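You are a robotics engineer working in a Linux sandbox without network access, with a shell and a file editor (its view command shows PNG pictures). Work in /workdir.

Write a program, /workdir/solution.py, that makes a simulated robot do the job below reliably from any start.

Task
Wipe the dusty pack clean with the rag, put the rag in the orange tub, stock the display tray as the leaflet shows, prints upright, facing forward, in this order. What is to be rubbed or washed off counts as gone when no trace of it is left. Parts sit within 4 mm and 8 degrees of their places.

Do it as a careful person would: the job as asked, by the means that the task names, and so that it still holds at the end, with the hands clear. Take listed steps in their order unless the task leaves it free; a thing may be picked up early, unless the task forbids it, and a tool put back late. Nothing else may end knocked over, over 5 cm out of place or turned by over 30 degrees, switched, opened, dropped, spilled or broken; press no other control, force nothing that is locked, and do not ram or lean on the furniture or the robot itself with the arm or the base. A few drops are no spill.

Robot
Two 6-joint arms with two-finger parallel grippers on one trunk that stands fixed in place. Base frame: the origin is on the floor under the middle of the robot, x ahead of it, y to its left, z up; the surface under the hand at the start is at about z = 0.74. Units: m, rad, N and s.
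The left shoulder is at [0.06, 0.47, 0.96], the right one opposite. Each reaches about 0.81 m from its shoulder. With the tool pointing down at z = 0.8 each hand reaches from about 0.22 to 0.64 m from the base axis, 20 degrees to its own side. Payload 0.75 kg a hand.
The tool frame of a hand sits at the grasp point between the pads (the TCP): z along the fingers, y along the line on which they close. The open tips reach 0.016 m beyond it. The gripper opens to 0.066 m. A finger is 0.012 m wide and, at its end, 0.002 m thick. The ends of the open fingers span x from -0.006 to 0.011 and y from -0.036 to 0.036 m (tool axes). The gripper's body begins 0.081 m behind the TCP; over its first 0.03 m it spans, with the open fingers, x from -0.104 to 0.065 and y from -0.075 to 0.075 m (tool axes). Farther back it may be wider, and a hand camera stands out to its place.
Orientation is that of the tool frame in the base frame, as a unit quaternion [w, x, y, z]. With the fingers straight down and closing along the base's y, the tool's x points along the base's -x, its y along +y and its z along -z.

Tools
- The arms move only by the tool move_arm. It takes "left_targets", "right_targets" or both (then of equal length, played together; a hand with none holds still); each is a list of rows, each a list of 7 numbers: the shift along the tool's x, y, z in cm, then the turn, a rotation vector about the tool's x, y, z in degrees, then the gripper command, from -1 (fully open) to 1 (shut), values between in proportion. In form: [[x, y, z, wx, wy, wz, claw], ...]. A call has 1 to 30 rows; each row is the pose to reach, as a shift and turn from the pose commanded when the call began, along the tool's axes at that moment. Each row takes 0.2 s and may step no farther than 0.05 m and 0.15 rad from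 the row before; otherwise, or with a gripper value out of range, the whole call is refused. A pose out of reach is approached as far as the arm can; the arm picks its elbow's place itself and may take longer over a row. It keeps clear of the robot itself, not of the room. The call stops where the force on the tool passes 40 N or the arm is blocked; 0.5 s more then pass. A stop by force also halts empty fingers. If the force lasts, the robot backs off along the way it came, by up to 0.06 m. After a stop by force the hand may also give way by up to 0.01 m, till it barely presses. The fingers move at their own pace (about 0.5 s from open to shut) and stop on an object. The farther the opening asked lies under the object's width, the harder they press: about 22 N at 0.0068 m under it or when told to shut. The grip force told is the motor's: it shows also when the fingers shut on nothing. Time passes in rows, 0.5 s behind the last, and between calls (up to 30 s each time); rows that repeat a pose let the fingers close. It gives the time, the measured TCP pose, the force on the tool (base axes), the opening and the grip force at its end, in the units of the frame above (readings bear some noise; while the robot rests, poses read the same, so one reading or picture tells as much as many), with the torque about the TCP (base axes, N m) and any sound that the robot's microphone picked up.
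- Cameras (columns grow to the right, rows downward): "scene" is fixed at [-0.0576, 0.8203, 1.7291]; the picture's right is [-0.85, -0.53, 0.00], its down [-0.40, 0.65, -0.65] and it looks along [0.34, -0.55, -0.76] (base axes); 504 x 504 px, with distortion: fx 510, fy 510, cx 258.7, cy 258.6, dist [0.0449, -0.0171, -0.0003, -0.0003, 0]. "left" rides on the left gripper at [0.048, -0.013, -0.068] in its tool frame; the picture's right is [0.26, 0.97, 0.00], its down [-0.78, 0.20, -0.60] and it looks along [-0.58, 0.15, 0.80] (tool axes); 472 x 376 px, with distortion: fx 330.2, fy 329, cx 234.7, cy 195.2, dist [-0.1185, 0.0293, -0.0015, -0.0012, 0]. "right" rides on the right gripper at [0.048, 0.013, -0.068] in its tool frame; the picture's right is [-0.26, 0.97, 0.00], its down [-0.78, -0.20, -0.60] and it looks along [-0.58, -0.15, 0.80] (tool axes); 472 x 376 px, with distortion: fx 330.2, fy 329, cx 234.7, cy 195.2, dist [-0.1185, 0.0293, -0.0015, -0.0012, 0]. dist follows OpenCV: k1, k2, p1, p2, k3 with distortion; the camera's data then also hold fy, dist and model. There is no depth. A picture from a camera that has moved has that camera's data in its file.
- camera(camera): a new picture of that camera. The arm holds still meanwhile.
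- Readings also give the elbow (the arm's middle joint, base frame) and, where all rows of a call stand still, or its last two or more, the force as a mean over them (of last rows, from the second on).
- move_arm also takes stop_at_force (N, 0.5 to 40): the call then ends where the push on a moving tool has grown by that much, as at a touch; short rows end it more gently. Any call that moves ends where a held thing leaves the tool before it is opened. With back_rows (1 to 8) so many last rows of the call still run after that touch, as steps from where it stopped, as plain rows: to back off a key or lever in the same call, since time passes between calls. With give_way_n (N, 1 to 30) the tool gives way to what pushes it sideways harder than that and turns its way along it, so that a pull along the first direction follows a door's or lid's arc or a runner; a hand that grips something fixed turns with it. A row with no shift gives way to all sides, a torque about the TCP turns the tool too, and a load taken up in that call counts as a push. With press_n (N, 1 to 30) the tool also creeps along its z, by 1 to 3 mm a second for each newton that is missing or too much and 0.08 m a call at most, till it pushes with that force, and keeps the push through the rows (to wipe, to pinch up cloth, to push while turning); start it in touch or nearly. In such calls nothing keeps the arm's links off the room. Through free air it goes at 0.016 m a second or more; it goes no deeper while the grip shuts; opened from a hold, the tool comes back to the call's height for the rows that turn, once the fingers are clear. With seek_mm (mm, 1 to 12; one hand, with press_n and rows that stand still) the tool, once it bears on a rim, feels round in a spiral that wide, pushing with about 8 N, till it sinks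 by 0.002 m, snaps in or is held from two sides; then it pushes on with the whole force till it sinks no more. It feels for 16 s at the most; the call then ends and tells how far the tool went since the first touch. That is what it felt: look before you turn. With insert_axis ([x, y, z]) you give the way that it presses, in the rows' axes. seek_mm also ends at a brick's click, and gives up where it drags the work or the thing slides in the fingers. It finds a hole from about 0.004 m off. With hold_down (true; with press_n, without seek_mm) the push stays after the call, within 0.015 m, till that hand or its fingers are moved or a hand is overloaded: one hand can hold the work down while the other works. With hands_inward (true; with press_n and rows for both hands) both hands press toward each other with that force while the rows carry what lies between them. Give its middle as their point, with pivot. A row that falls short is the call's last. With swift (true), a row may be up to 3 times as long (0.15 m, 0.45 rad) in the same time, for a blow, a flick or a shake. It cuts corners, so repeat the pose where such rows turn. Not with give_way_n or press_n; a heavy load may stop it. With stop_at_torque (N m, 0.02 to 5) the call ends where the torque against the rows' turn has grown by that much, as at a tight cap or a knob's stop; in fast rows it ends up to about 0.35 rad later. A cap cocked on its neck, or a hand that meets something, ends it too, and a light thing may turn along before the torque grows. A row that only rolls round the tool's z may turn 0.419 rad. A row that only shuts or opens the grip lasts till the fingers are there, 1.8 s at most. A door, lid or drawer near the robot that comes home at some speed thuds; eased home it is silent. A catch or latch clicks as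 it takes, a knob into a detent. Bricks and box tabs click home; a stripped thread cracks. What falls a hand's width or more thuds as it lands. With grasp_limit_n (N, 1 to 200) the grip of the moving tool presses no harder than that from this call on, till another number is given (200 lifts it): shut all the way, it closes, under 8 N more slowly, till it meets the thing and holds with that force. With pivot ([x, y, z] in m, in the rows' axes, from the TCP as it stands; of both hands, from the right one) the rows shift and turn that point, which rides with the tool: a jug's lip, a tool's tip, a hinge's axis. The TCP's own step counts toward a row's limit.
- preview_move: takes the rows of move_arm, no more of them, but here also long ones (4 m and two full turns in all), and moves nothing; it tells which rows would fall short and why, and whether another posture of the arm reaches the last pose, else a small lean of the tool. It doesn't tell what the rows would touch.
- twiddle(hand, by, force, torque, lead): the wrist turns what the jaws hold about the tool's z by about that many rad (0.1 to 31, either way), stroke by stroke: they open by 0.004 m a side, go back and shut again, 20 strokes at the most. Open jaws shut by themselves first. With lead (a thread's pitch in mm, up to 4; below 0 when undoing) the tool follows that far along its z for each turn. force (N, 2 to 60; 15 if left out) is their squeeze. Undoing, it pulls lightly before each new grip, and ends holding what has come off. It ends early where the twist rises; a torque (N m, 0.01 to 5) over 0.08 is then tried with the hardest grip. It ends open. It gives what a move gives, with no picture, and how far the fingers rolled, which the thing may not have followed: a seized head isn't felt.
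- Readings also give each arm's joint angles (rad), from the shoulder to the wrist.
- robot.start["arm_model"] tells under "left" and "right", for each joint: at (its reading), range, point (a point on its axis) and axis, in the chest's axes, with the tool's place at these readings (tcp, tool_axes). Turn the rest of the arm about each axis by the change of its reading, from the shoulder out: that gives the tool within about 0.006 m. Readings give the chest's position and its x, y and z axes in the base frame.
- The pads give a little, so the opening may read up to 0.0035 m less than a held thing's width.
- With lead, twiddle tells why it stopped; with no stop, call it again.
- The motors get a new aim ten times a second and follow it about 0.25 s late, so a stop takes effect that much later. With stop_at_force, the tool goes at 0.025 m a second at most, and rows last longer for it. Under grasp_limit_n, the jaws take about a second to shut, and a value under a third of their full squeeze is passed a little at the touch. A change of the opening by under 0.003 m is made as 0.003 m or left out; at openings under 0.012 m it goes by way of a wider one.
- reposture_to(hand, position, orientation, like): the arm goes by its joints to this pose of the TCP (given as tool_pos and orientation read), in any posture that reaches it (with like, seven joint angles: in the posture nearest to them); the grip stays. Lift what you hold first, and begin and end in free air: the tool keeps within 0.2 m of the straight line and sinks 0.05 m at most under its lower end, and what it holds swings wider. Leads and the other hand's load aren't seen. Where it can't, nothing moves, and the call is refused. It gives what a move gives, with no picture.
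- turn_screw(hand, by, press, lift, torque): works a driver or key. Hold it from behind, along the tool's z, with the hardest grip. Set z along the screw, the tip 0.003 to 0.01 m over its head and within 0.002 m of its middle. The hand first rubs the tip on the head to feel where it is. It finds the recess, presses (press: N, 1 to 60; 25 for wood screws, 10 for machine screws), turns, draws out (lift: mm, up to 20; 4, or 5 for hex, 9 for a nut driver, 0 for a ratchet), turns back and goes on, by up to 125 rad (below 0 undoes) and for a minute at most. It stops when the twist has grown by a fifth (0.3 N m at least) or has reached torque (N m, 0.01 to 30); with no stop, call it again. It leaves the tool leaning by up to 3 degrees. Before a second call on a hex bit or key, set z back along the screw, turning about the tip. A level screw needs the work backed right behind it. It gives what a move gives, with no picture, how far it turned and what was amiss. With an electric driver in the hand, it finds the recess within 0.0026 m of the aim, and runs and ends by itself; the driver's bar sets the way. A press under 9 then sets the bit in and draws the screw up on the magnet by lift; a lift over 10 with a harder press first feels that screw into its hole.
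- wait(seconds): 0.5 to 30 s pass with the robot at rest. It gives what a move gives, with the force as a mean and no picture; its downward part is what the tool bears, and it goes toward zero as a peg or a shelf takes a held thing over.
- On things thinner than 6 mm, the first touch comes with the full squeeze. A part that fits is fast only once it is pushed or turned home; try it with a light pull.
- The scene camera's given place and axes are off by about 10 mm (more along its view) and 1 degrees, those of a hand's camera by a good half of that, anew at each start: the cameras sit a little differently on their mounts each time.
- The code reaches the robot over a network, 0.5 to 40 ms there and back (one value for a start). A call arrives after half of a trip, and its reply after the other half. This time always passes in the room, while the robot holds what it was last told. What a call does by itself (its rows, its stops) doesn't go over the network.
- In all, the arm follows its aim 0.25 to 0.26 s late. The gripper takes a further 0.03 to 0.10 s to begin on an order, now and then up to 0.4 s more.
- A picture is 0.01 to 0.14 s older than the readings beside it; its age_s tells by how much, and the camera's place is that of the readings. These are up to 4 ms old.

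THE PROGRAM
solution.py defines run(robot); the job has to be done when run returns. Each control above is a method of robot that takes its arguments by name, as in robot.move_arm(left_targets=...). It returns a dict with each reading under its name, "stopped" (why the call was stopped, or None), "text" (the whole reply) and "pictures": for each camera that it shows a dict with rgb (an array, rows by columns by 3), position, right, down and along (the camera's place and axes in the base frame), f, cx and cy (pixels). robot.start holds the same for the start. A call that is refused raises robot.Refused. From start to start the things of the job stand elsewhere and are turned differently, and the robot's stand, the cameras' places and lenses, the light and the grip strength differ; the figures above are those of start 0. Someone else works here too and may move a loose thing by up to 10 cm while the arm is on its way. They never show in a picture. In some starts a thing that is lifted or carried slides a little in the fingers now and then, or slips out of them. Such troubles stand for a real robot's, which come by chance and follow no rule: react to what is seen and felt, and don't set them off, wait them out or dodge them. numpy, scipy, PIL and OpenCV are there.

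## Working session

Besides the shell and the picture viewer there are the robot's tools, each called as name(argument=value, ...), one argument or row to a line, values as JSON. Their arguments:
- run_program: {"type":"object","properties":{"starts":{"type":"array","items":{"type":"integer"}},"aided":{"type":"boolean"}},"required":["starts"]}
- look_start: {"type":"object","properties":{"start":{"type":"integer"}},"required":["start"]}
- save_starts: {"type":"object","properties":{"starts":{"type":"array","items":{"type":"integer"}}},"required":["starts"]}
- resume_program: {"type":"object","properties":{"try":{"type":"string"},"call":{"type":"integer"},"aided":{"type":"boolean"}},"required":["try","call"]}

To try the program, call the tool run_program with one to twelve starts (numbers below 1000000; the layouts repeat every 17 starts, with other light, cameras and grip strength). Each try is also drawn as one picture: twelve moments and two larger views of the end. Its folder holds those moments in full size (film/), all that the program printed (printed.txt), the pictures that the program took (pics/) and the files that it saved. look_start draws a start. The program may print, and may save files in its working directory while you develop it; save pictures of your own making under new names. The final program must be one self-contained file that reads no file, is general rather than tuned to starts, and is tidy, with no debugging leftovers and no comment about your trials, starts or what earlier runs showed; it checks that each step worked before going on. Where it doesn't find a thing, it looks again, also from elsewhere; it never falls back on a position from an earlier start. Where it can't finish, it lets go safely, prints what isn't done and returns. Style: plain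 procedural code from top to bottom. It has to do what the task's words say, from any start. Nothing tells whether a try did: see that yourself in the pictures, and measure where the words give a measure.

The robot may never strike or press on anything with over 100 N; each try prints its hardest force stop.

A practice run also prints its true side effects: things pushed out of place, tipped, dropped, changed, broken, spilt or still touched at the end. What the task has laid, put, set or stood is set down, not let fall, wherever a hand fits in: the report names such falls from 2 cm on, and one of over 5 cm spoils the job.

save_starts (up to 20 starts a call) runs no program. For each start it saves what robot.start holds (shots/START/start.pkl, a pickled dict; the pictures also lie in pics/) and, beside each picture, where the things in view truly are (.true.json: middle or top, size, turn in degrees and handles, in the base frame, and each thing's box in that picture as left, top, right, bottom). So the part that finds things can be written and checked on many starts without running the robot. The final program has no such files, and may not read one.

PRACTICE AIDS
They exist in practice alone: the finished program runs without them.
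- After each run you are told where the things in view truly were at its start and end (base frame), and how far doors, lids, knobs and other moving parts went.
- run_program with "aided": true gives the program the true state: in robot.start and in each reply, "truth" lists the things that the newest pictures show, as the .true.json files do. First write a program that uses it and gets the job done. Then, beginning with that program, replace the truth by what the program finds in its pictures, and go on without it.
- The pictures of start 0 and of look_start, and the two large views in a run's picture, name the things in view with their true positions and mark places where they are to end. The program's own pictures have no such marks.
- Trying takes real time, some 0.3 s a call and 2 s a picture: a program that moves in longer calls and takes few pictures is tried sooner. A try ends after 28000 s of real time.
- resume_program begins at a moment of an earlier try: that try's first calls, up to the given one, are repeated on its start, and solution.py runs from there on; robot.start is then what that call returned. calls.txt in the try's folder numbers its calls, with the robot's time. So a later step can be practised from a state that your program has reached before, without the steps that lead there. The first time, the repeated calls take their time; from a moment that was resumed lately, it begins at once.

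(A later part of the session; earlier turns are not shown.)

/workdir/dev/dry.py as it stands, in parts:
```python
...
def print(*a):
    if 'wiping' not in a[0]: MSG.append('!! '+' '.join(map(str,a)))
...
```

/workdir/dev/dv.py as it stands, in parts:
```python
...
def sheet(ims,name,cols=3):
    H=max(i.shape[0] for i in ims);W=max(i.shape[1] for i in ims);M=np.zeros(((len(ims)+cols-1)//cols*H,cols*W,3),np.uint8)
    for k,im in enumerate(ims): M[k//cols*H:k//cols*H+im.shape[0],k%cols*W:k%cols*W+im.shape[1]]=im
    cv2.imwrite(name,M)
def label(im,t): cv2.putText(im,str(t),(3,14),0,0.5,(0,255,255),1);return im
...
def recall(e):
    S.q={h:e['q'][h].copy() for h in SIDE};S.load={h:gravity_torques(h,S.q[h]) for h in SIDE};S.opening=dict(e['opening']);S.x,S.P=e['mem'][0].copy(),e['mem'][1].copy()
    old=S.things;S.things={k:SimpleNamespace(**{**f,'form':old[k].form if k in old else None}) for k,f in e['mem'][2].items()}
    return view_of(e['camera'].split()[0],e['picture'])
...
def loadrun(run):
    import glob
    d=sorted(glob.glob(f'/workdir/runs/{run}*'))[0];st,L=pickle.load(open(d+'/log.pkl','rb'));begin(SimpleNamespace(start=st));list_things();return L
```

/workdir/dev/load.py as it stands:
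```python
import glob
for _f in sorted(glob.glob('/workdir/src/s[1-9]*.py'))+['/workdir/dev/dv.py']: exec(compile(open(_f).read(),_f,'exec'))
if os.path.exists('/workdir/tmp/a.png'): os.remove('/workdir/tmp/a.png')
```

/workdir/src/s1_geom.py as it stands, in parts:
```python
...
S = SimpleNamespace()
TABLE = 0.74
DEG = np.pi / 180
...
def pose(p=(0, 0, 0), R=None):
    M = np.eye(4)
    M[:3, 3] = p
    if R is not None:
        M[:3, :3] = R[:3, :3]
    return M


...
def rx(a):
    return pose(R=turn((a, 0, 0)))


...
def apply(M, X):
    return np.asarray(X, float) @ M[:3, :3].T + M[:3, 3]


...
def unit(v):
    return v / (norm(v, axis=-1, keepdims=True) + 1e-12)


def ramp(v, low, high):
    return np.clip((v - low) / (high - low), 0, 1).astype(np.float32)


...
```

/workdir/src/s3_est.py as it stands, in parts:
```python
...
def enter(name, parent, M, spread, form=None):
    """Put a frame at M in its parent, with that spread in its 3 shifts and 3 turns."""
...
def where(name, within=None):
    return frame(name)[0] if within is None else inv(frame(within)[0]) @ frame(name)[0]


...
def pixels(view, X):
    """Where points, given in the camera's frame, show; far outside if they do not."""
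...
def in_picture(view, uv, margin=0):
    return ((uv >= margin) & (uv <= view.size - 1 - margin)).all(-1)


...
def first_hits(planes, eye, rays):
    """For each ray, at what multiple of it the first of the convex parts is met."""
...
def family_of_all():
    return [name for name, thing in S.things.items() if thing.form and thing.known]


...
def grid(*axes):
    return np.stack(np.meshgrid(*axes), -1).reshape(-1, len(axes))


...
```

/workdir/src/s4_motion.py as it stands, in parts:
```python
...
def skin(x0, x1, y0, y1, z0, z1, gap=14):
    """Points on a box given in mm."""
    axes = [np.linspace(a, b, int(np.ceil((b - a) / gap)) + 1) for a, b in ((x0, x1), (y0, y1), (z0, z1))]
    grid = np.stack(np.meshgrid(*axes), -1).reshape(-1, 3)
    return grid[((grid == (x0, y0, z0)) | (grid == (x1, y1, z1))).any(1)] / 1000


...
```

View /workdir/tmp/a.png

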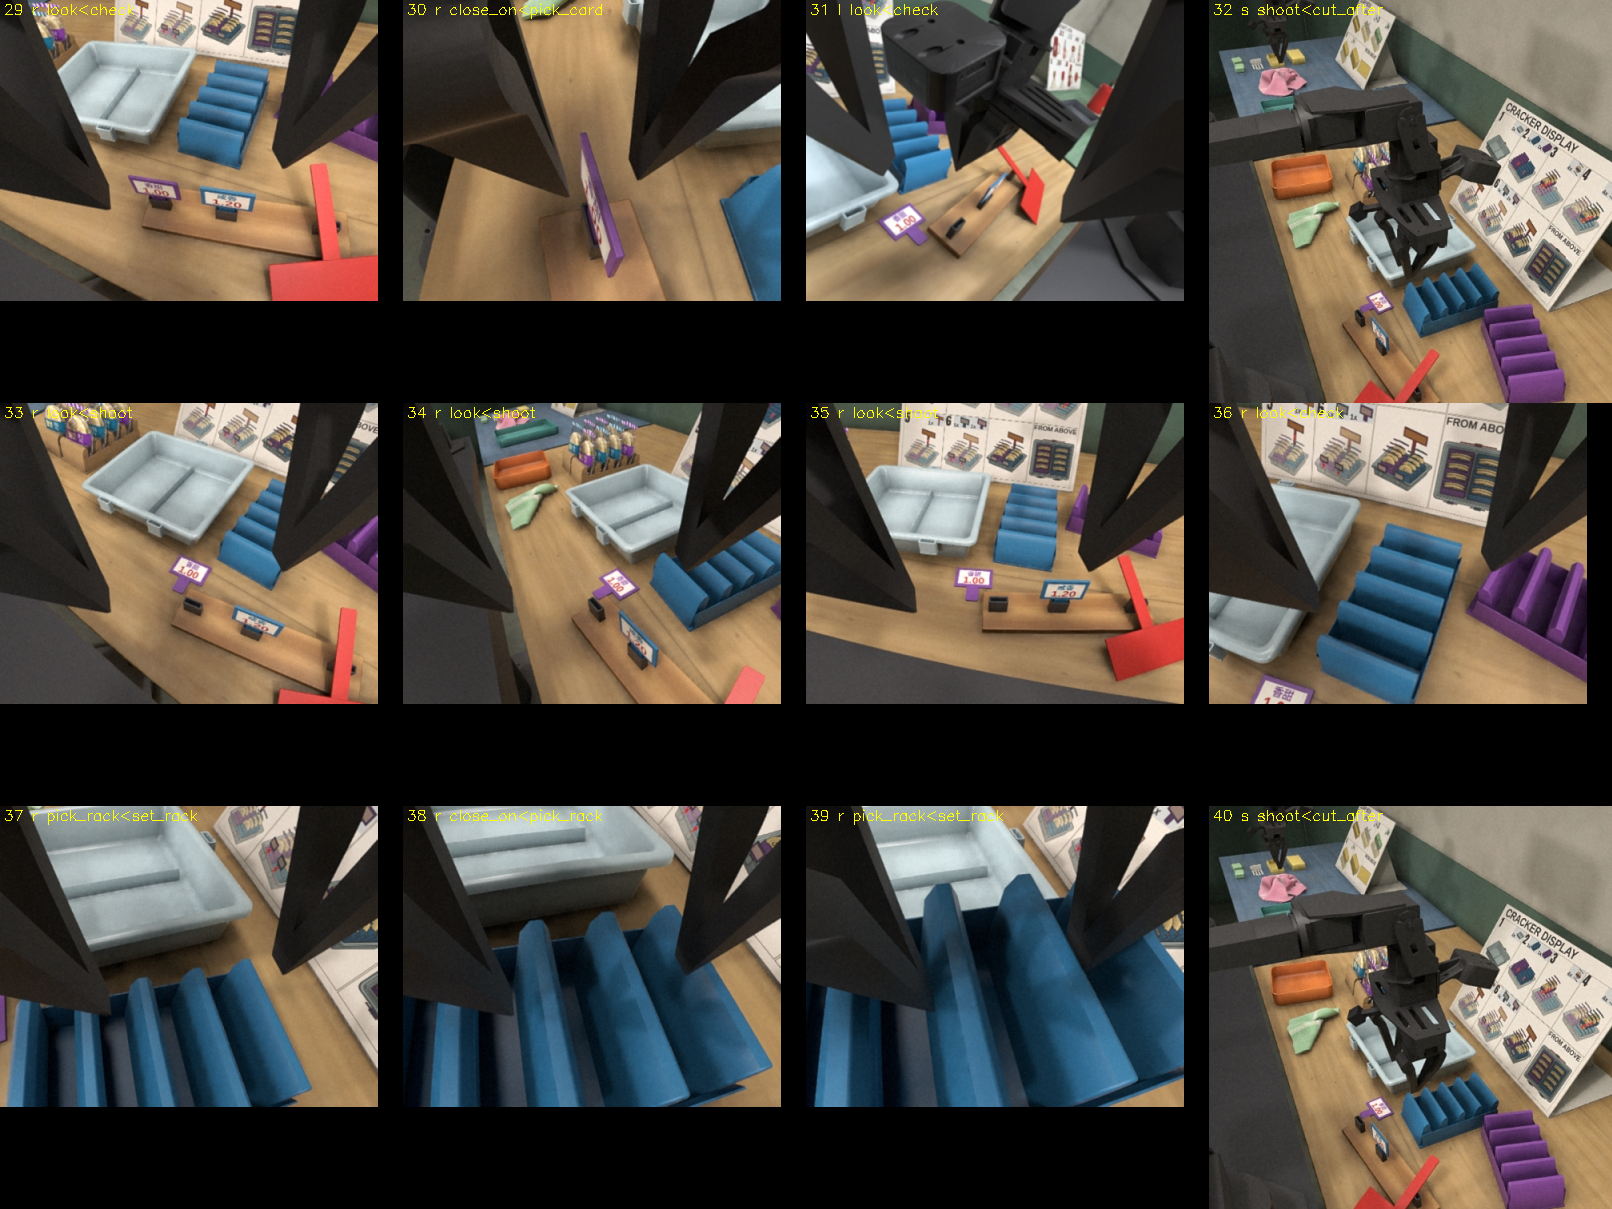

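```bash
cd /workdir && cat > tmp/fallen.py <<'EOF'
exec(open('/workdir/dev/load.py').read())
import glob
what=sys.argv[1];ims=[]
for d in sorted(glob.glob('runs/022_*')):
    st,L=pickle.load(open(d+'/log.pkl','rb'))
    names=[]
    for i,e in enumerate(L):
        n=e.get('fallen')
        if n and what in n and e['camera'][0]!='s' and n not in names:
            names.append(n)
            im=e['picture']['rgb'][::-1,::-1,::-1]
            ims.append(label(cv2.resize(np.ascontiguousarray(im),None,fx=.7,fy=.7,interpolation=cv2.INTER_AREA),f"{d[-4:]} {i} {e['camera'][0]} {n}"))
sheet(ims,'tmp/a.png',5)
EOF
python tmp/fallen.py pack
```

```text
(no output)
```

View /workdir/tmp/a.png

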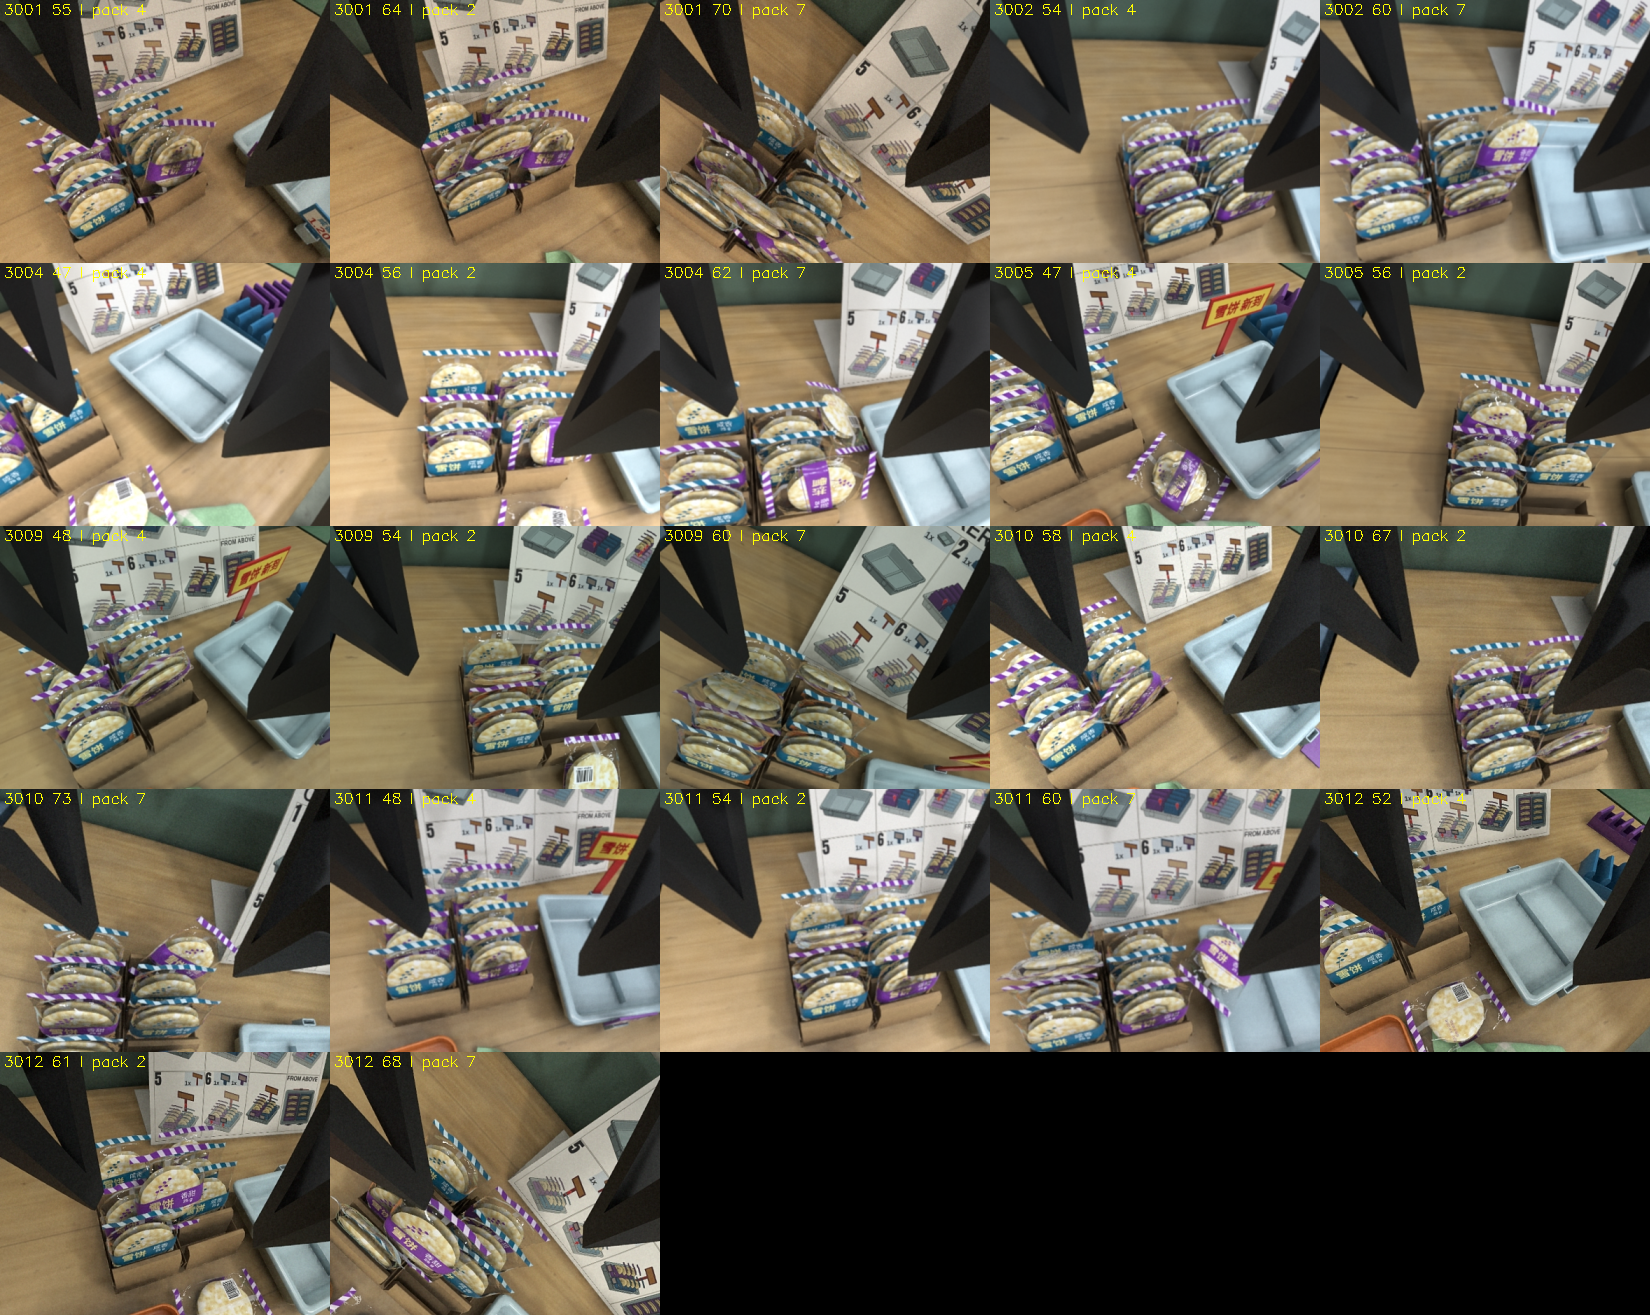

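```bash
cd /workdir
sed -i 's/if n and what in n and/if n and any(w in n for w in what.split(",")) and/; s/,5)$/,4)/' tmp/fallen.py; python tmp/fallen.py ticket,sign; python - <<'EOF'
import pickle,glob
st,L=pickle.load(open('runs/022_start3004/log.pkl','rb'))
for i in (33,47):
    print([k for k in L[i]['reply']][-6:]); 
    for t in L[i]['reply'].get('truth',[])[:30]:
        if 'ticket' in t['name'] or 'sign' in t['name'] or 'pack' in t['name']: print(i,{k:v for k,v in t.items() if k!='box'})
EOF
ls runs/022_start3004 runs/022_start3004/pics | head -20
```

```text
['right_elbow', "right joints allow a turn about the tool's z of", 'chest position', 'chest axes', 'truth', 'pictures']
33 {'name': 'dusty pack', 'centre': [0.455, 0.156, 0.804], 'size': [0.086, 0.124, 0.019], 'yaw': -93.0, 'tilt': 75, 'foot_top_z': [0.742, 0.867]}
33 {'name': 'new sweet cracker pack', 'centre': [0.496, 0.254, 0.804], 'size': [0.086, 0.124, 0.019], 'yaw': -93.0, 'tilt': 75, 'foot_top_z': [0.742, 0.867]}
33 {'name': 'new sweet cracker pack', 'centre': [0.532, 0.252, 0.804], 'size': [0.086, 0.124, 0.019], 'yaw': -93.0, 'tilt': 75, 'foot_top_z': [0.742, 0.867]}
33 {'name': 'purple price ticket', 'centre': [0.335, -0.218, 0.741], 'size': [0.056, 0.003, 0.06], 'yaw': -82.0, 'tilt': 90, 'foot_top_z': [0.74, 0.743]}
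33 {'name': 'new salted cracker pack', 'centre': [0.461, 0.256, 0.804], 'size': [0.086, 0.124, 0.019], 'yaw': -93.0, 'tilt': 75, 'foot_top_z': [0.742, 0.867]}
33 {'name': 'new salted cracker pack', 'centre': [0.491, 0.154, 0.804], 'size': [0.086, 0.124, 0.019], 'yaw': -93.0, 'tilt': 75, 'foot_top_z': [0.742, 0.867]}
33 {'name': 'blue price ticket', 'centre': [0.307, -0.34, 0.785], 'size': [0.056, 0.003, 0.06], 'yaw': -80.0, 'tilt': 0, 'foot_top_z': [0.755, 0.815]}
33 {'name': 'red sign', 'centre': [0.315, -0.449, 0.774], 'size': [0.13, 0.003, 0.15], 'yaw': -66.0, 'tilt': 116, 'foot_top_z': [0.74, 0.808]}
33 {'name': 'ticket block', 'centre': [0.311, -0.36, 0.757], 'size': [0.24, 0.06, 0.035], 'yaw': -80.0, 'tilt': 0, 'foot_top_z': [0.74, 0.775]}
['right_elbow', "left joints allow a turn about the tool's z of", 'chest position', 'chest axes', 'truth', 'pictures']
47 {'name': 'dusty pack', 'centre': [0.354, 0.158, 0.757], 'size': [0.086, 0.124, 0.019], 'yaw': 162.0, 'tilt': 167, 'foot_top_z': [0.732, 0.782]}
47 {'name': 'new sweet cracker pack', 'centre': [0.497, 0.254, 0.804], 'size': [0.086, 0.124, 0.019], 'yaw': -93.0, 'tilt': 73, 'foot_top_z': [0.742, 0.866]}
47 {'name': 'new sweet cracker pack', 'centre': [0.532, 0.252, 0.804], 'size': [0.086, 0.124, 0.019], 'yaw': -93.0, 'tilt': 75, 'foot_top_z': [0.742, 0.866]}
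47 {'name': 'new sweet cracker pack', 'centre': [0.563, 0.15, 0.804], 'size': [0.086, 0.124, 0.019], 'yaw': -93.0, 'tilt': 75, 'foot_top_z': [0.742, 0.866]}
47 {'name': 'purple price ticket', 'centre': [0.335, -0.218, 0.741], 'size': [0.056, 0.003, 0.06], 'yaw': -82.0, 'tilt': 90, 'foot_top_z': [0.74, 0.743]}
47 {'name': 'new salted cracker pack', 'centre': [0.461, 0.256, 0.804], 'size': [0.086, 0.124, 0.019], 'yaw': -93.0, 'tilt': 75, 'foot_top_z': [0.742, 0.867]}
47 {'name': 'new salted cracker pack', 'centre': [0.491, 0.154, 0.804], 'size': [0.086, 0.124, 0.019], 'yaw': -93.0, 'tilt': 75, 'foot_top_z': [0.742, 0.866]}
47 {'name': 'new salted cracker pack', 'centre': [0.527, 0.152, 0.804], 'size': [0.086, 0.124, 0.019], 'yaw': -93.0, 'tilt': 75, 'foot_top_z': [0.742, 0.866]}
47 {'name': 'new salted cracker pack', 'centre': [0.568, 0.25, 0.804], 'size': [0.086, 0.124, 0.019], 'yaw': -93.0, 'tilt': 75, 'foot_top_z': [0.742, 0.866]}
47 {'name': 'blue price ticket', 'centre': [0.307, -0.34, 0.785], 'size': [0.056, 0.003, 0.06], 'yaw': -80.0, 'tilt': 0, 'foot_top_z': [0.755, 0.815]}
47 {'name': 'red sign', 'centre': [0.315, -0.449, 0.774], 'size': [0.13, 0.003, 0.15], 'yaw': -66.0, 'tilt': 116, 'foot_top_z': [0.74, 0.808]}
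runs/022_start3004:
calls.txt
film
film.png
log.pkl
notes.txt
pics
printed.txt
solution.py

runs/022_start3004/pics:
000_left.json
000_left.png
000_right.json
000_right.png
000_scene.json
000_scene.png
004_left.json
004_left.png
007_right.json
```

View /workdir/tmp/a.png

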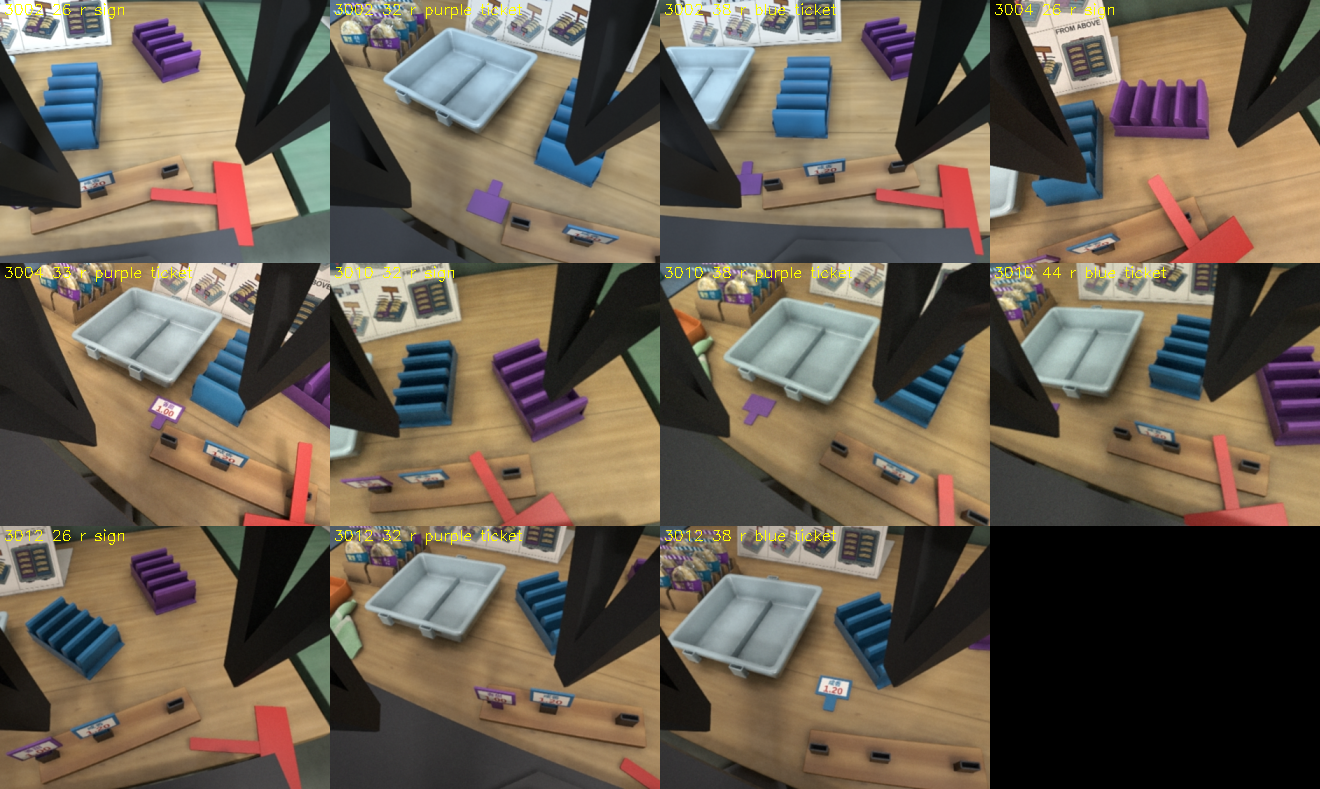

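```bash
cd /workdir && cat > tmp/col.py <<'EOF'
exec(open('/workdir/dev/load.py').read())
ims=[]
for run,i in (('022_start3001',55),('022_start3004',62),('022_start3005',47),('022_start3009',54),('022_start3012',61),('022_start3011',60)):
    L=loadrun(run);v=recall(L[i]);cam=L[i]['camera'].split()[0]
    soft=cv2.GaussianBlur(v.rgb,(0,0),.7);logs=np.log(soft+6)
    blue,green=logs[...,2]-logs[...,0]-S.cast[cam][0],logs[...,1]-(logs[...,0]+logs[...,2])/2-S.cast[cam][1]
    rg=logs[...,0]-logs[...,1]+ (green*0)
    redgreen=-blue/2-green
    cr=ramp(redgreen,0.16,0.10)*ramp(blue,-0.02,-0.1)*ramp(soft.max(2),60,90)
    a=L[i]['picture']['rgb'][::-1,::-1,::-1]
    b=np.dstack([v.colours['print']*(1-v.colours['purple']),cr,v.colours['purple']])[::-1,::-1]*255
    ims+=[cv2.resize(np.ascontiguousarray(a),None,fx=.8,fy=.8),cv2.resize(b.astype(np.uint8),None,fx=.8,fy=.8)]
sheet(ims,'tmp/a.png',4)
EOF
python tmp/col.py
```

```text
(no output)
```

View /workdir/tmp/a.png

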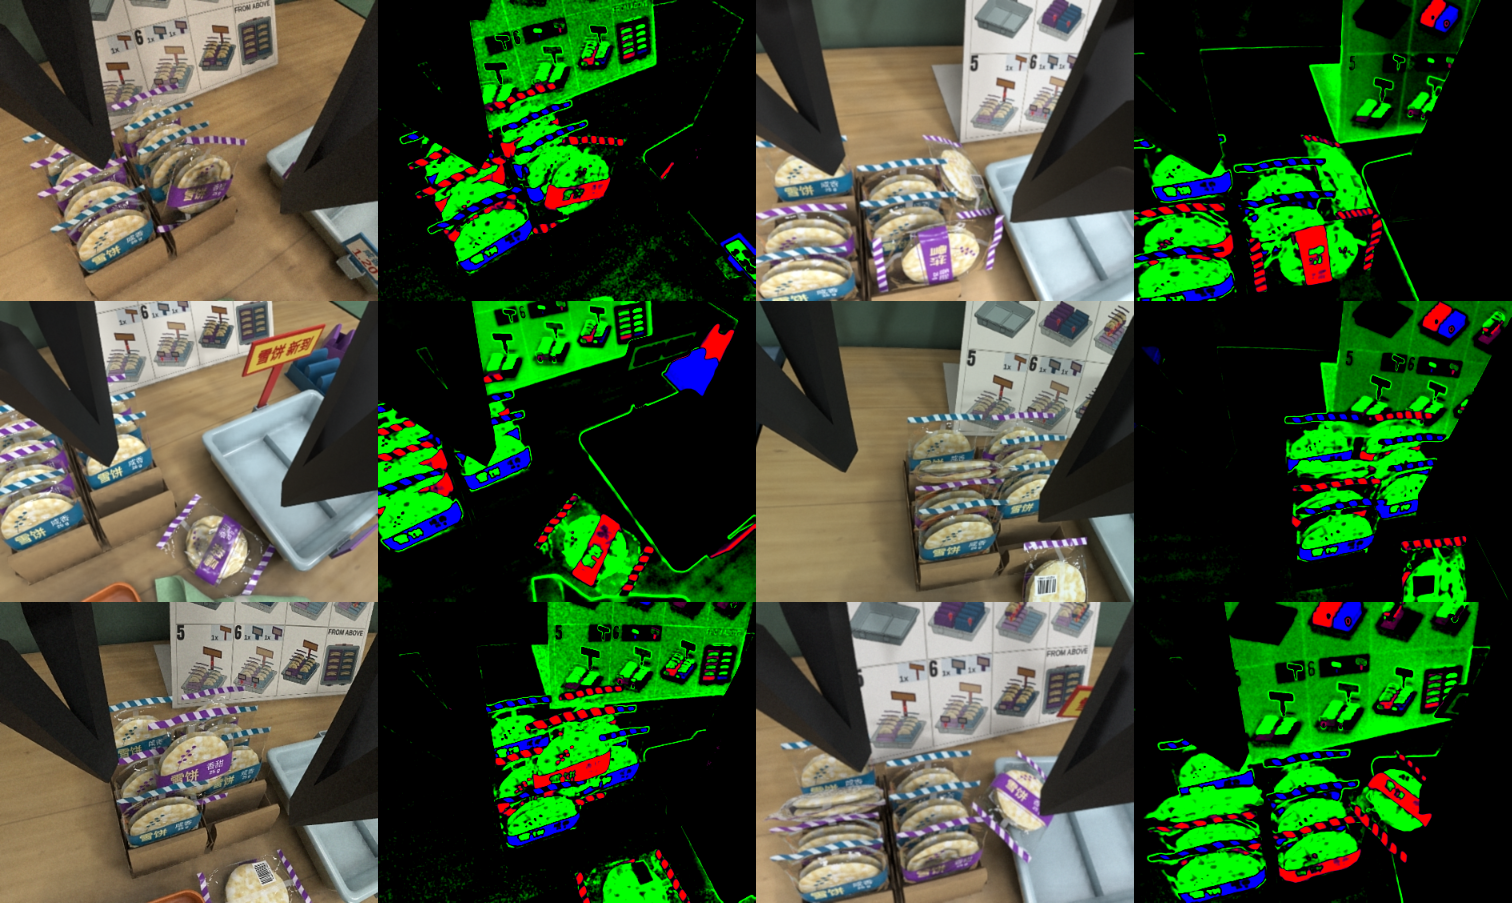

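```bash
cd /workdir && cat > tmp/loc.py <<'EOF'
from scipy.spatial.transform import Rotation
def patch(colour, side, xs, zs, y, inside=lambda x, z: x == x, weight=1.0):
    """Evenly spread points of one colour on a thing's front (side -1) or back (1), and the area of each."""
    x, z = grid(xs, zs).T
    points = np.c_[x, np.full(len(x), side * y), z][inside(x, z)] / 1000
    return colour, side, points, weight

def pack_paint(ink):
    across, disc = np.arange(-33, 34, 13.2), np.arange(-32, 33, 16)
    round_ = lambda x, z: np.hypot(x, z) < 38
    return [patch(ink + " seal", -1, across + 2.5, (-58.8, 59.2), 0, weight=1.5),patch(ink + " seal", 1, across + 2.5, (-58.8, 59.2), 0, weight=1.5),
            patch(ink, -1, across, (-11, 3), 7),
            patch("pale", -1, disc, (-33, -24, 16, 32), 6, round_, 0.7), patch("pale", 1, disc, disc, 7, round_, 0.7)]

def ticket_paint(ink):
    plate = lambda x, z: (z > 25) | (abs(x) < 9)
    label = lambda x, z: (abs(x) < 23) & (z > 28) & (z < 55)
    xs, zs = (-25.5, -16, -6, 6, 16, 25.5), (3, 11, 19, 26.7, 35, 42, 49, 57.5)
    return [patch(ink, -1, xs, zs, 1.5, lambda x, z: plate(x, z) & ~label(x, z)), patch("white label", -1, xs, zs, 1.5, label),
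            patch(ink, 1, xs, zs, 1.5, plate)]

def sign_paint():
    plate = lambda x, z: (z > 100) | (abs(x) < 9)
    label = lambda x, z: (abs(x) < 55) & (z > 106) & (z < 144)
    xs, zs = (-62, -45, -25, -5, 5, 25, 45, 62), (5, 25, 45, 65, 85, 103, 112, 138, 147)
    return [patch("scarlet", -1, xs, zs, 1.5, lambda x, z: plate(x, z) & ~label(x, z)), patch("yellow", -1, xs, zs, 1.5, label),
            patch("scarlet", 1, xs, zs, 1.5, plate)]

def more_colours(view):
    cam=view.camera.split()[0]
    soft=cv2.GaussianBlur(view.rgb,(0,0),.7);logs=np.log(soft+6);bright=soft.max(2)
    blue,green=logs[...,2]-logs[...,0]-S.cast[cam][0],logs[...,1]-(logs[...,0]+logs[...,2])/2-S.cast[cam][1]
    c=view.colours
    c['teal']=c['print']*(1-c['purple'])
    c['pale']=ramp(-blue/2-green,0.16,0.10)*ramp(blue,-0.02,-0.1)*ramp(bright,60,90)
    c['white label']=c['label']*ramp(blue,-0.4,-0.28)
    c['scarlet']=ramp(green,-0.12,-0.3)*ramp(blue,-0.4,-0.7)
    c['yellow']=ramp(green,0.18,0.27)*ramp(blue,-0.4,-0.7)
    for k in('teal','purple'): c[k+' seal']=cv2.morphologyEx(c[k],cv2.MORPH_CLOSE,np.ones((9,9),np.uint8))

def witness(view, name, paint):
    """What a view tells about a lost thing: the camera, how far off the known things are, and the evidence for each colour."""
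    C, p = where(view.camera), view.picture
    uv = grid(np.arange(0, view.size[0], 3.0), np.arange(0, view.size[1], 3.0))
    K = np.array([[p["f"], 0, p["cx"]], [0, p.get("fy", p["f"]), p["cy"]], [0, 0, 1]])
    rays = np.c_[cv2.undistortPoints(uv[:, None], K, np.array(p.get("dist", np.zeros(5))))[:, 0], np.ones(len(uv))] @ C[:3, :3].T
    depth, taken = np.full(len(uv), np.inf), np.zeros(len(uv), bool)
    for other in family_of_all():
        M = where(other)
        reach = first_hits(S.things[other].form.hiding, apply(inv(M), C[:3, 3]), rays @ M[:3, :3])
        taken = np.where(reach < depth, other not in ("tray", "carton", "block"), taken)
        depth = np.minimum(depth, reach)
    shape = (-(-view.size[1] // 3), -1)
    depth = cv2.resize(np.minimum(depth, 9).reshape(shape), tuple(view.size), interpolation=cv2.INTER_NEAREST)
    taken = cv2.dilate(cv2.resize(np.float32(taken).reshape(shape), tuple(view.size)), np.ones((5, 5)))
    evidence = {colour: view.colours[colour] * (1 - TAKEN * taken) - LACK * (1 - view.colours[colour]) * (1 - view.covered) for colour, *_ in paint}
    return view, inv(C), depth, evidence
TAKEN,LACK=0.6,0.7
def rate(R, t, paint, witnesses, blur):
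    score = np.zeros(len(t))
    for view, into, depth, evidence in witnesses:
        turned, moved = into[:3, :3] @ R, apply(into, t)
        facing = -(turned[:, :, 1] * unit(moved)).sum(1)
        for colour, side, points, weight in paint:
            shown = np.nonzero(side * facing > 0)[0]
            X = np.float32(points @ turned[shown].transpose(0, 2, 1) + moved[shown, None])
            uv = pixels(view, X)
            u, v = np.clip(uv + 0.5, 0, view.size - 1).astype(int).transpose(2, 0, 1)
            seen = in_picture(view, uv) & (X[..., 2] < depth[v, u] + 0.008)
            score[shown] += weight * (0.3 + abs(facing[shown])) * (cv2.GaussianBlur(evidence[colour], (0, 0), blur)[v, u] * seen).sum(1)
    return score

def likeliest(name, paint, witnesses, last, N=40000):
    form, random = S.things[name].form, np.random.default_rng(0)
    paint = [(colour, side, points - form.middle, weight) for colour, side, points, weight in paint]
    def turns(count, degrees): return Rotation.from_rotvec(random.normal(size=(count, 3)) * degrees * DEG).as_matrix()
    n = N // 3
    lying = turns(n, (0, 0, 360)) @ turns(n, 8) @ np.array([rx(side * np.pi / 2)[:3, :3] for side in (-1, 1)])[np.arange(n) % 2]
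    R = np.vstack([lying, turns(n, 360), last[:3, :3] @ turns(n, (15, 25, 15))])
    t = apply(last, form.middle) + random.normal(size=(3 * n, 3)) * np.repeat([0.07, 0.05, 0.02], n)[:, None]
    t[:, 2] = TABLE + random.random(3 * n) * np.repeat([0.025, 0.13, 0.13], n)
    keep = 600
    for k, size in enumerate(np.geomspace(1, 0.06, 22)):
        def value(R, t):
            low = (R[:, 2] @ (form.skin[::4] - form.middle).T).min(1) + t[:, 2] - TABLE
            return rate(R, t, paint, witnesses, 1 + 7 * size) + 1500 * np.minimum(low + 0.003, 0)
        if k == 0:
            best = np.argsort(-value(R, t))[:keep]
            R, t = R[best], t[best]
        tries = 6000 // len(t)
        step = size * (np.arange(len(t) * tries) % tries > 0)[:, None] * random.random((len(t) * tries, 1))
        R = np.repeat(R, tries, 0) @ turns(len(step), 22 * step)
        t = np.repeat(t, tries, 0) + random.normal(size=(len(step), 3)) * 0.018 * step
        score = value(R, t).reshape(-1, tries)
        best = (np.arange(len(score)) * tries + score.argmax(1))[np.argsort(-score.max(1))[:int(len(score) * 0.85) + 1]]
        R, t = R[best], t[best]
    return score.max(), pose(t[0], R[0]) @ pose(-form.middle)
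EOF
cat > tmp/loct.py <<'EOF'
exec(open('/workdir/dev/load.py').read());exec(open('tmp/loc.py').read())
import glob
what=sys.argv[1].split(',');ims=[]
for d in sorted(glob.glob('runs/022_*')):
    if len(sys.argv)>2 and d[-4:] not in sys.argv[2]: continue
    L=loadrun(d[5:]);cases={}
    for i,e in enumerate(L):
        if e.get('fallen') and any(w in e['fallen'] for w in what): cases.setdefault(e['fallen'],[]).append(i)
    earlier=[]
    for name,ids in cases.items():
        paint=pack_paint('purple') if 'pack' in name else sign_paint() if name=='sign' else ticket_paint('purple' if 'purple' in name else 'teal')
        W=[];t0=time.time()
        def load(i):
            v=recall(L[i])
            for n,M in earlier: enter(n,None,M,np.zeros(6))
            return v
        for i in ids[1:]:
            v=load(i);more_colours(v);W.append(witness(v,name,paint))
        last=where(name);sc,M=likeliest(name,paint,W,last)
        T=[t for i in ids for t in L[min(i+1,len(L)-1)]['reply'].get('truth',[]) if ('pack' in t['name'] and 'salted' not in t['name'] if 'pack' in name else all(w in t['name'] for w in name.split()))]
        c=apply(M,S.things[name].form.middle);t=min(T,key=lambda t:norm(c-t['centre'])) if T else None
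        tilt=np.arccos(-M[2,1] if 'pack' in name else M[2,2])/DEG
        print(d[-4:],ids[1],name,len(W),f'score {sc/len(W):.1f} t{time.time()-t0:.0f}',(c*1000).round(),((c-t['centre'])*1000).round() if t else None,f"tilt {tilt:.0f}",t and t['tilt'],flush=True)
        earlier.append((name,M))
        for i in ids[1:3]:
            v=load(i);im=cv2.resize(np.ascontiguousarray(v.picture['rgb'][:,:,::-1]),None,fx=1,fy=1);A=inv(where(v.camera))@M
            for col,side,P,w in paint:
                if side*(A[:3,1]@A[:3,3])<0:
                    for u in pixels(v,apply(A,P)): cv2.circle(im,tuple(u.round().astype(int).tolist()),2,(0,255,0) if col in('pale','white label','yellow') else (0,0,255),-1)
            u=np.clip(pixels(v,apply(A,S.things[name].form.middle)).astype(int),100,v.size-100)
            ims.append(label(im[u[1]-100:u[1]+100,u[0]-100:u[0]+100][::-1,::-1].copy(),f"{d[-4:]} {i} {name[:6]}"))
sheet(ims,'tmp/a.png',8)
EOF
time python tmp/loct.py ticket,sign
```

```text
3002 26 sign 3 score 37.1 t4 [ 255. -582.  746.] [15. 15. -4.] tilt 95 97
3002 32 purple ticket 3 score 39.6 t4 [ 277. -296.  739.] [ 9. 17. -2.] tilt 90 90
3002 38 blue ticket 3 score 18.3 t4 [ 374. -390.  782.] [111.  58.  -3.] tilt 62 1
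3004 26 sign 3 score 33.5 t4 [ 330. -449.  774.] [15.  0.  0.] tilt 117 116
3004 33 purple ticket 3 score 5.6 t4 [ 182. -157.  796.] [-153.   61.   55.] tilt 128 90
3010 32 sign 3 score 27.9 t4 [ 249. -434.  751.] [ 5. -2. -2.] tilt 99 101
3010 38 purple ticket 3 score 31.4 t4 [275. -91. 740.] [ 7. -3. -1.] tilt 92 90
3010 44 blue ticket 3 score 15.9 t4 [ 393. -330.  791.] [115. -10.   9.] tilt 136 0
3012 26 sign 3 score 33.6 t4 [ 217. -599.  739.] [10.  4. -2.] tilt 90 90
3012 32 purple ticket 3 score 5.0 t4 [ 150. -413.  828.] [-89. -69.  46.] tilt 83 0
3012 38 blue ticket 3 score 13.9 t4 [ 465. -342.  802.] [125. -20.  61.] tilt 102 90
real	0m47.548s
user	1m12.768s
sys	0m3.053s
```

View /workdir/tmp/a.png

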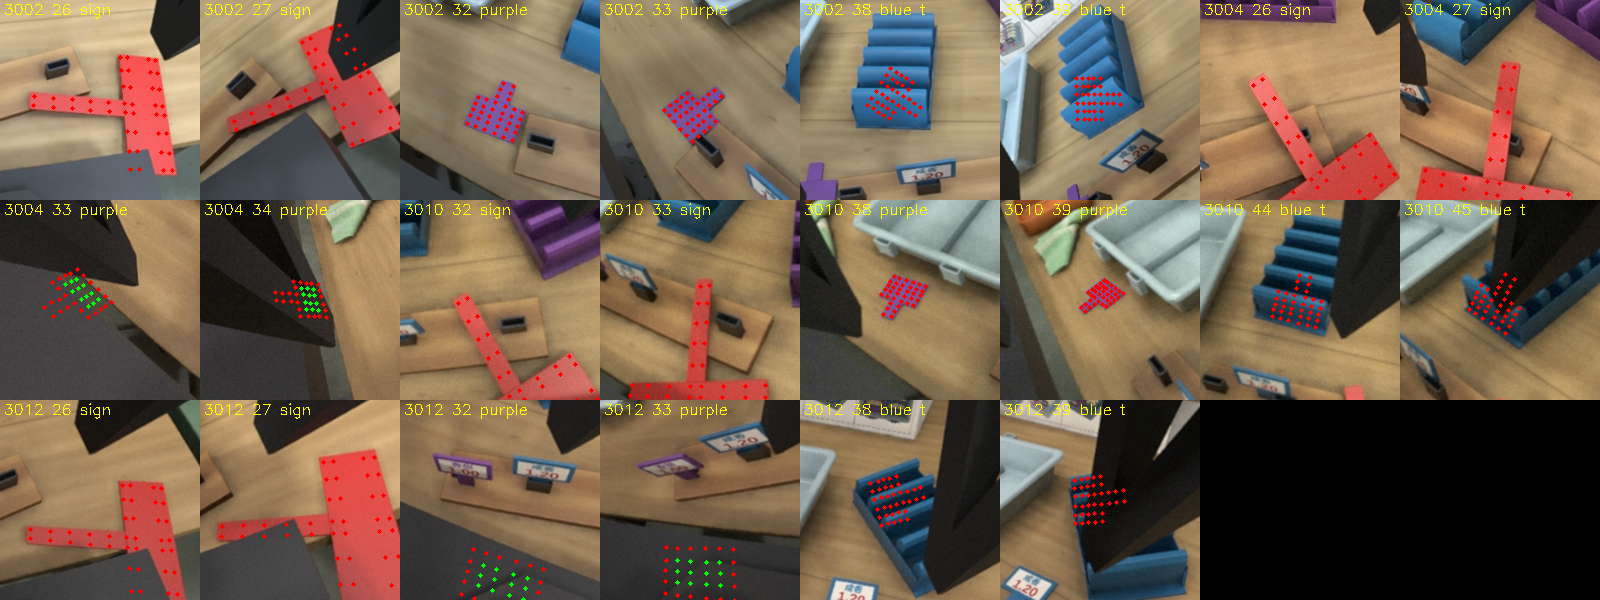

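```bash
cd /workdir && python - <<'EOF'
s=open('tmp/loc.py').read()
s=s.replace('''[patch(ink, -1, xs, zs, 1.5, lambda x, z: plate(x, z) & ~label(x, z)), patch("white label", -1, xs, zs, 1.5, label),''','''[patch(ink, -1, xs, zs, 1.5, lambda x, z: plate(x, z) & ~label(x, z),0.5), patch("white label", -1, xs, zs, 1.5, label,0.5),patch("not wood", -1, xs, zs, 1.5, plate,0.5),''')
s=s.replace("c['white label']=c['label']*ramp(blue,-0.4,-0.28)","c['white label']=cv2.morphologyEx(c['label']*ramp(blue,-0.4,-0.28)*(1-view.robot),cv2.MORPH_CLOSE,np.ones((5,5),np.uint8))\n    c['not wood']=np.maximum(c['white label'],c['print'])")
s=s.replace('other not in ("tray", "carton", "block")','other not in ("carton", "block")').replace("TAKEN,LACK=0.6,0.7","TAKEN,LACK=float(os.environ.get('TK',0.85)),float(os.environ.get('LK',0.5))")
s=s.replace("1 + 7 * size)","1 + 60 * form.radius * size)")
open('tmp/loc.py','w').write(s)
EOF
time python tmp/loct.py ticket,pack
```

```text
3001 55 pack 4 6 score 13.2 t8 [468.  65. 812.] [-6.  3. -2.] tilt 69 68
3001 64 pack 2 3 score 2.1 t4 [514.  93. 768.] [ 39.  32. -46.] tilt 166 69
3001 70 pack 7 3 score 8.6 t4 [632.  57. 751.] [ 18.  -9. -37.] tilt 173 133
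3002 32 purple ticket 3 score 41.0 t4 [ 277. -296.  739.] [ 9. 17. -2.] tilt 90 90
3002 38 blue ticket 3 score 11.9 t5 [ 278. -430.  780.] [15. 18. -5.] tilt 2 1
3002 54 pack 4 3 score 4.7 t4 [510.  77. 784.] [ 42.  12. -20.] tilt 176 73
3002 60 pack 7 6 score 6.2 t8 [524.  50. 840.] [17. 25. -8.] tilt 78 63
3004 33 purple ticket 3 score 30.7 t5 [ 346. -222.  743.] [11. -4.  2.] tilt 91 90
3004 47 pack 4 6 score 19.7 t8 [369. 157. 754.] [15. -1. -3.] tilt 168 167
3004 56 pack 2 3 score 6.3 t4 [467. 133. 803.] [  7.   4. -10.] tilt 77 64
3004 62 pack 7 3 score 11.4 t4 [578.  74. 765.] [12.  7. -3.] tilt 147 144
3005 47 pack 4 6 score 32.0 t8 [414.  86. 749.] [-0.  5.  0.] tilt 2 0
3005 56 pack 2 3 score 6.6 t4 [601. 236. 808.] [ 1.  3. -7.] tilt 71 66
3009 48 pack 4 3 score 2.9 t4 [626. 172. 756.] [ 53.  42. -48.] tilt 175 75
3009 54 pack 2 3 score 9.1 t4 [384. 134. 802.] [-7. 19. 29.] tilt 167 151
3009 60 pack 7 3 score 5.5 t4 [533. 234. 777.] [ 41.   6. -29.] tilt 167 84
3010 38 purple ticket 3 score 33.1 t4 [275. -91. 740.] [ 7. -3. -1.] tilt 90 90
3010 44 blue ticket 3 score 20.4 t5 [ 467. -248.  896.] [189.  72. 114.] tilt 25 0
3010 58 pack 4 6 score 3.1 t8 [524. 158. 801.] [-54.   6.  -3.] tilt 152 75
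3010 67 pack 2 3 score 4.1 t4 [532. 215. 777.] [  4. -32. -27.] tilt 168 73
3010 73 pack 7 3 score 17.5 t4 [595. 129. 813.] [ 7.  0. -2.] tilt 61 69
3011 48 pack 4 3 score 11.2 t4 [452. 173. 799.] [-3.  2. -5.] tilt 70 73
3011 54 pack 2 3 score 3.2 t4 [698. 223. 760.] [135.  54. -44.] tilt 161 75
3011 60 pack 7 3 score 8.2 t4 [517.  39. 756.] [ 18. -17. -47.] tilt 9 10
3012 32 purple ticket 3 score 15.2 t5 [ 248. -341.  784.] [9. 3. 2.] tilt 2 0
3012 38 blue ticket 3 score 27.0 t5 [ 347. -318.  741.] [7. 4. 0.] tilt 86 90
3012 52 pack 4 6 score 25.5 t7 [372.  87. 751.] [ 5.  7. -4.] tilt 174 171
3012 61 pack 2 3 score 3.2 t4 [584. 119. 754.] [  2.  51. -50.] tilt 17 75
3012 68 pack 7 3 score 8.1 t4 [601.  75. 801.] [18.  7. -3.] tilt 93 73
real	2m27.154s
user	4m15.688s
sys	0m6.475s
```

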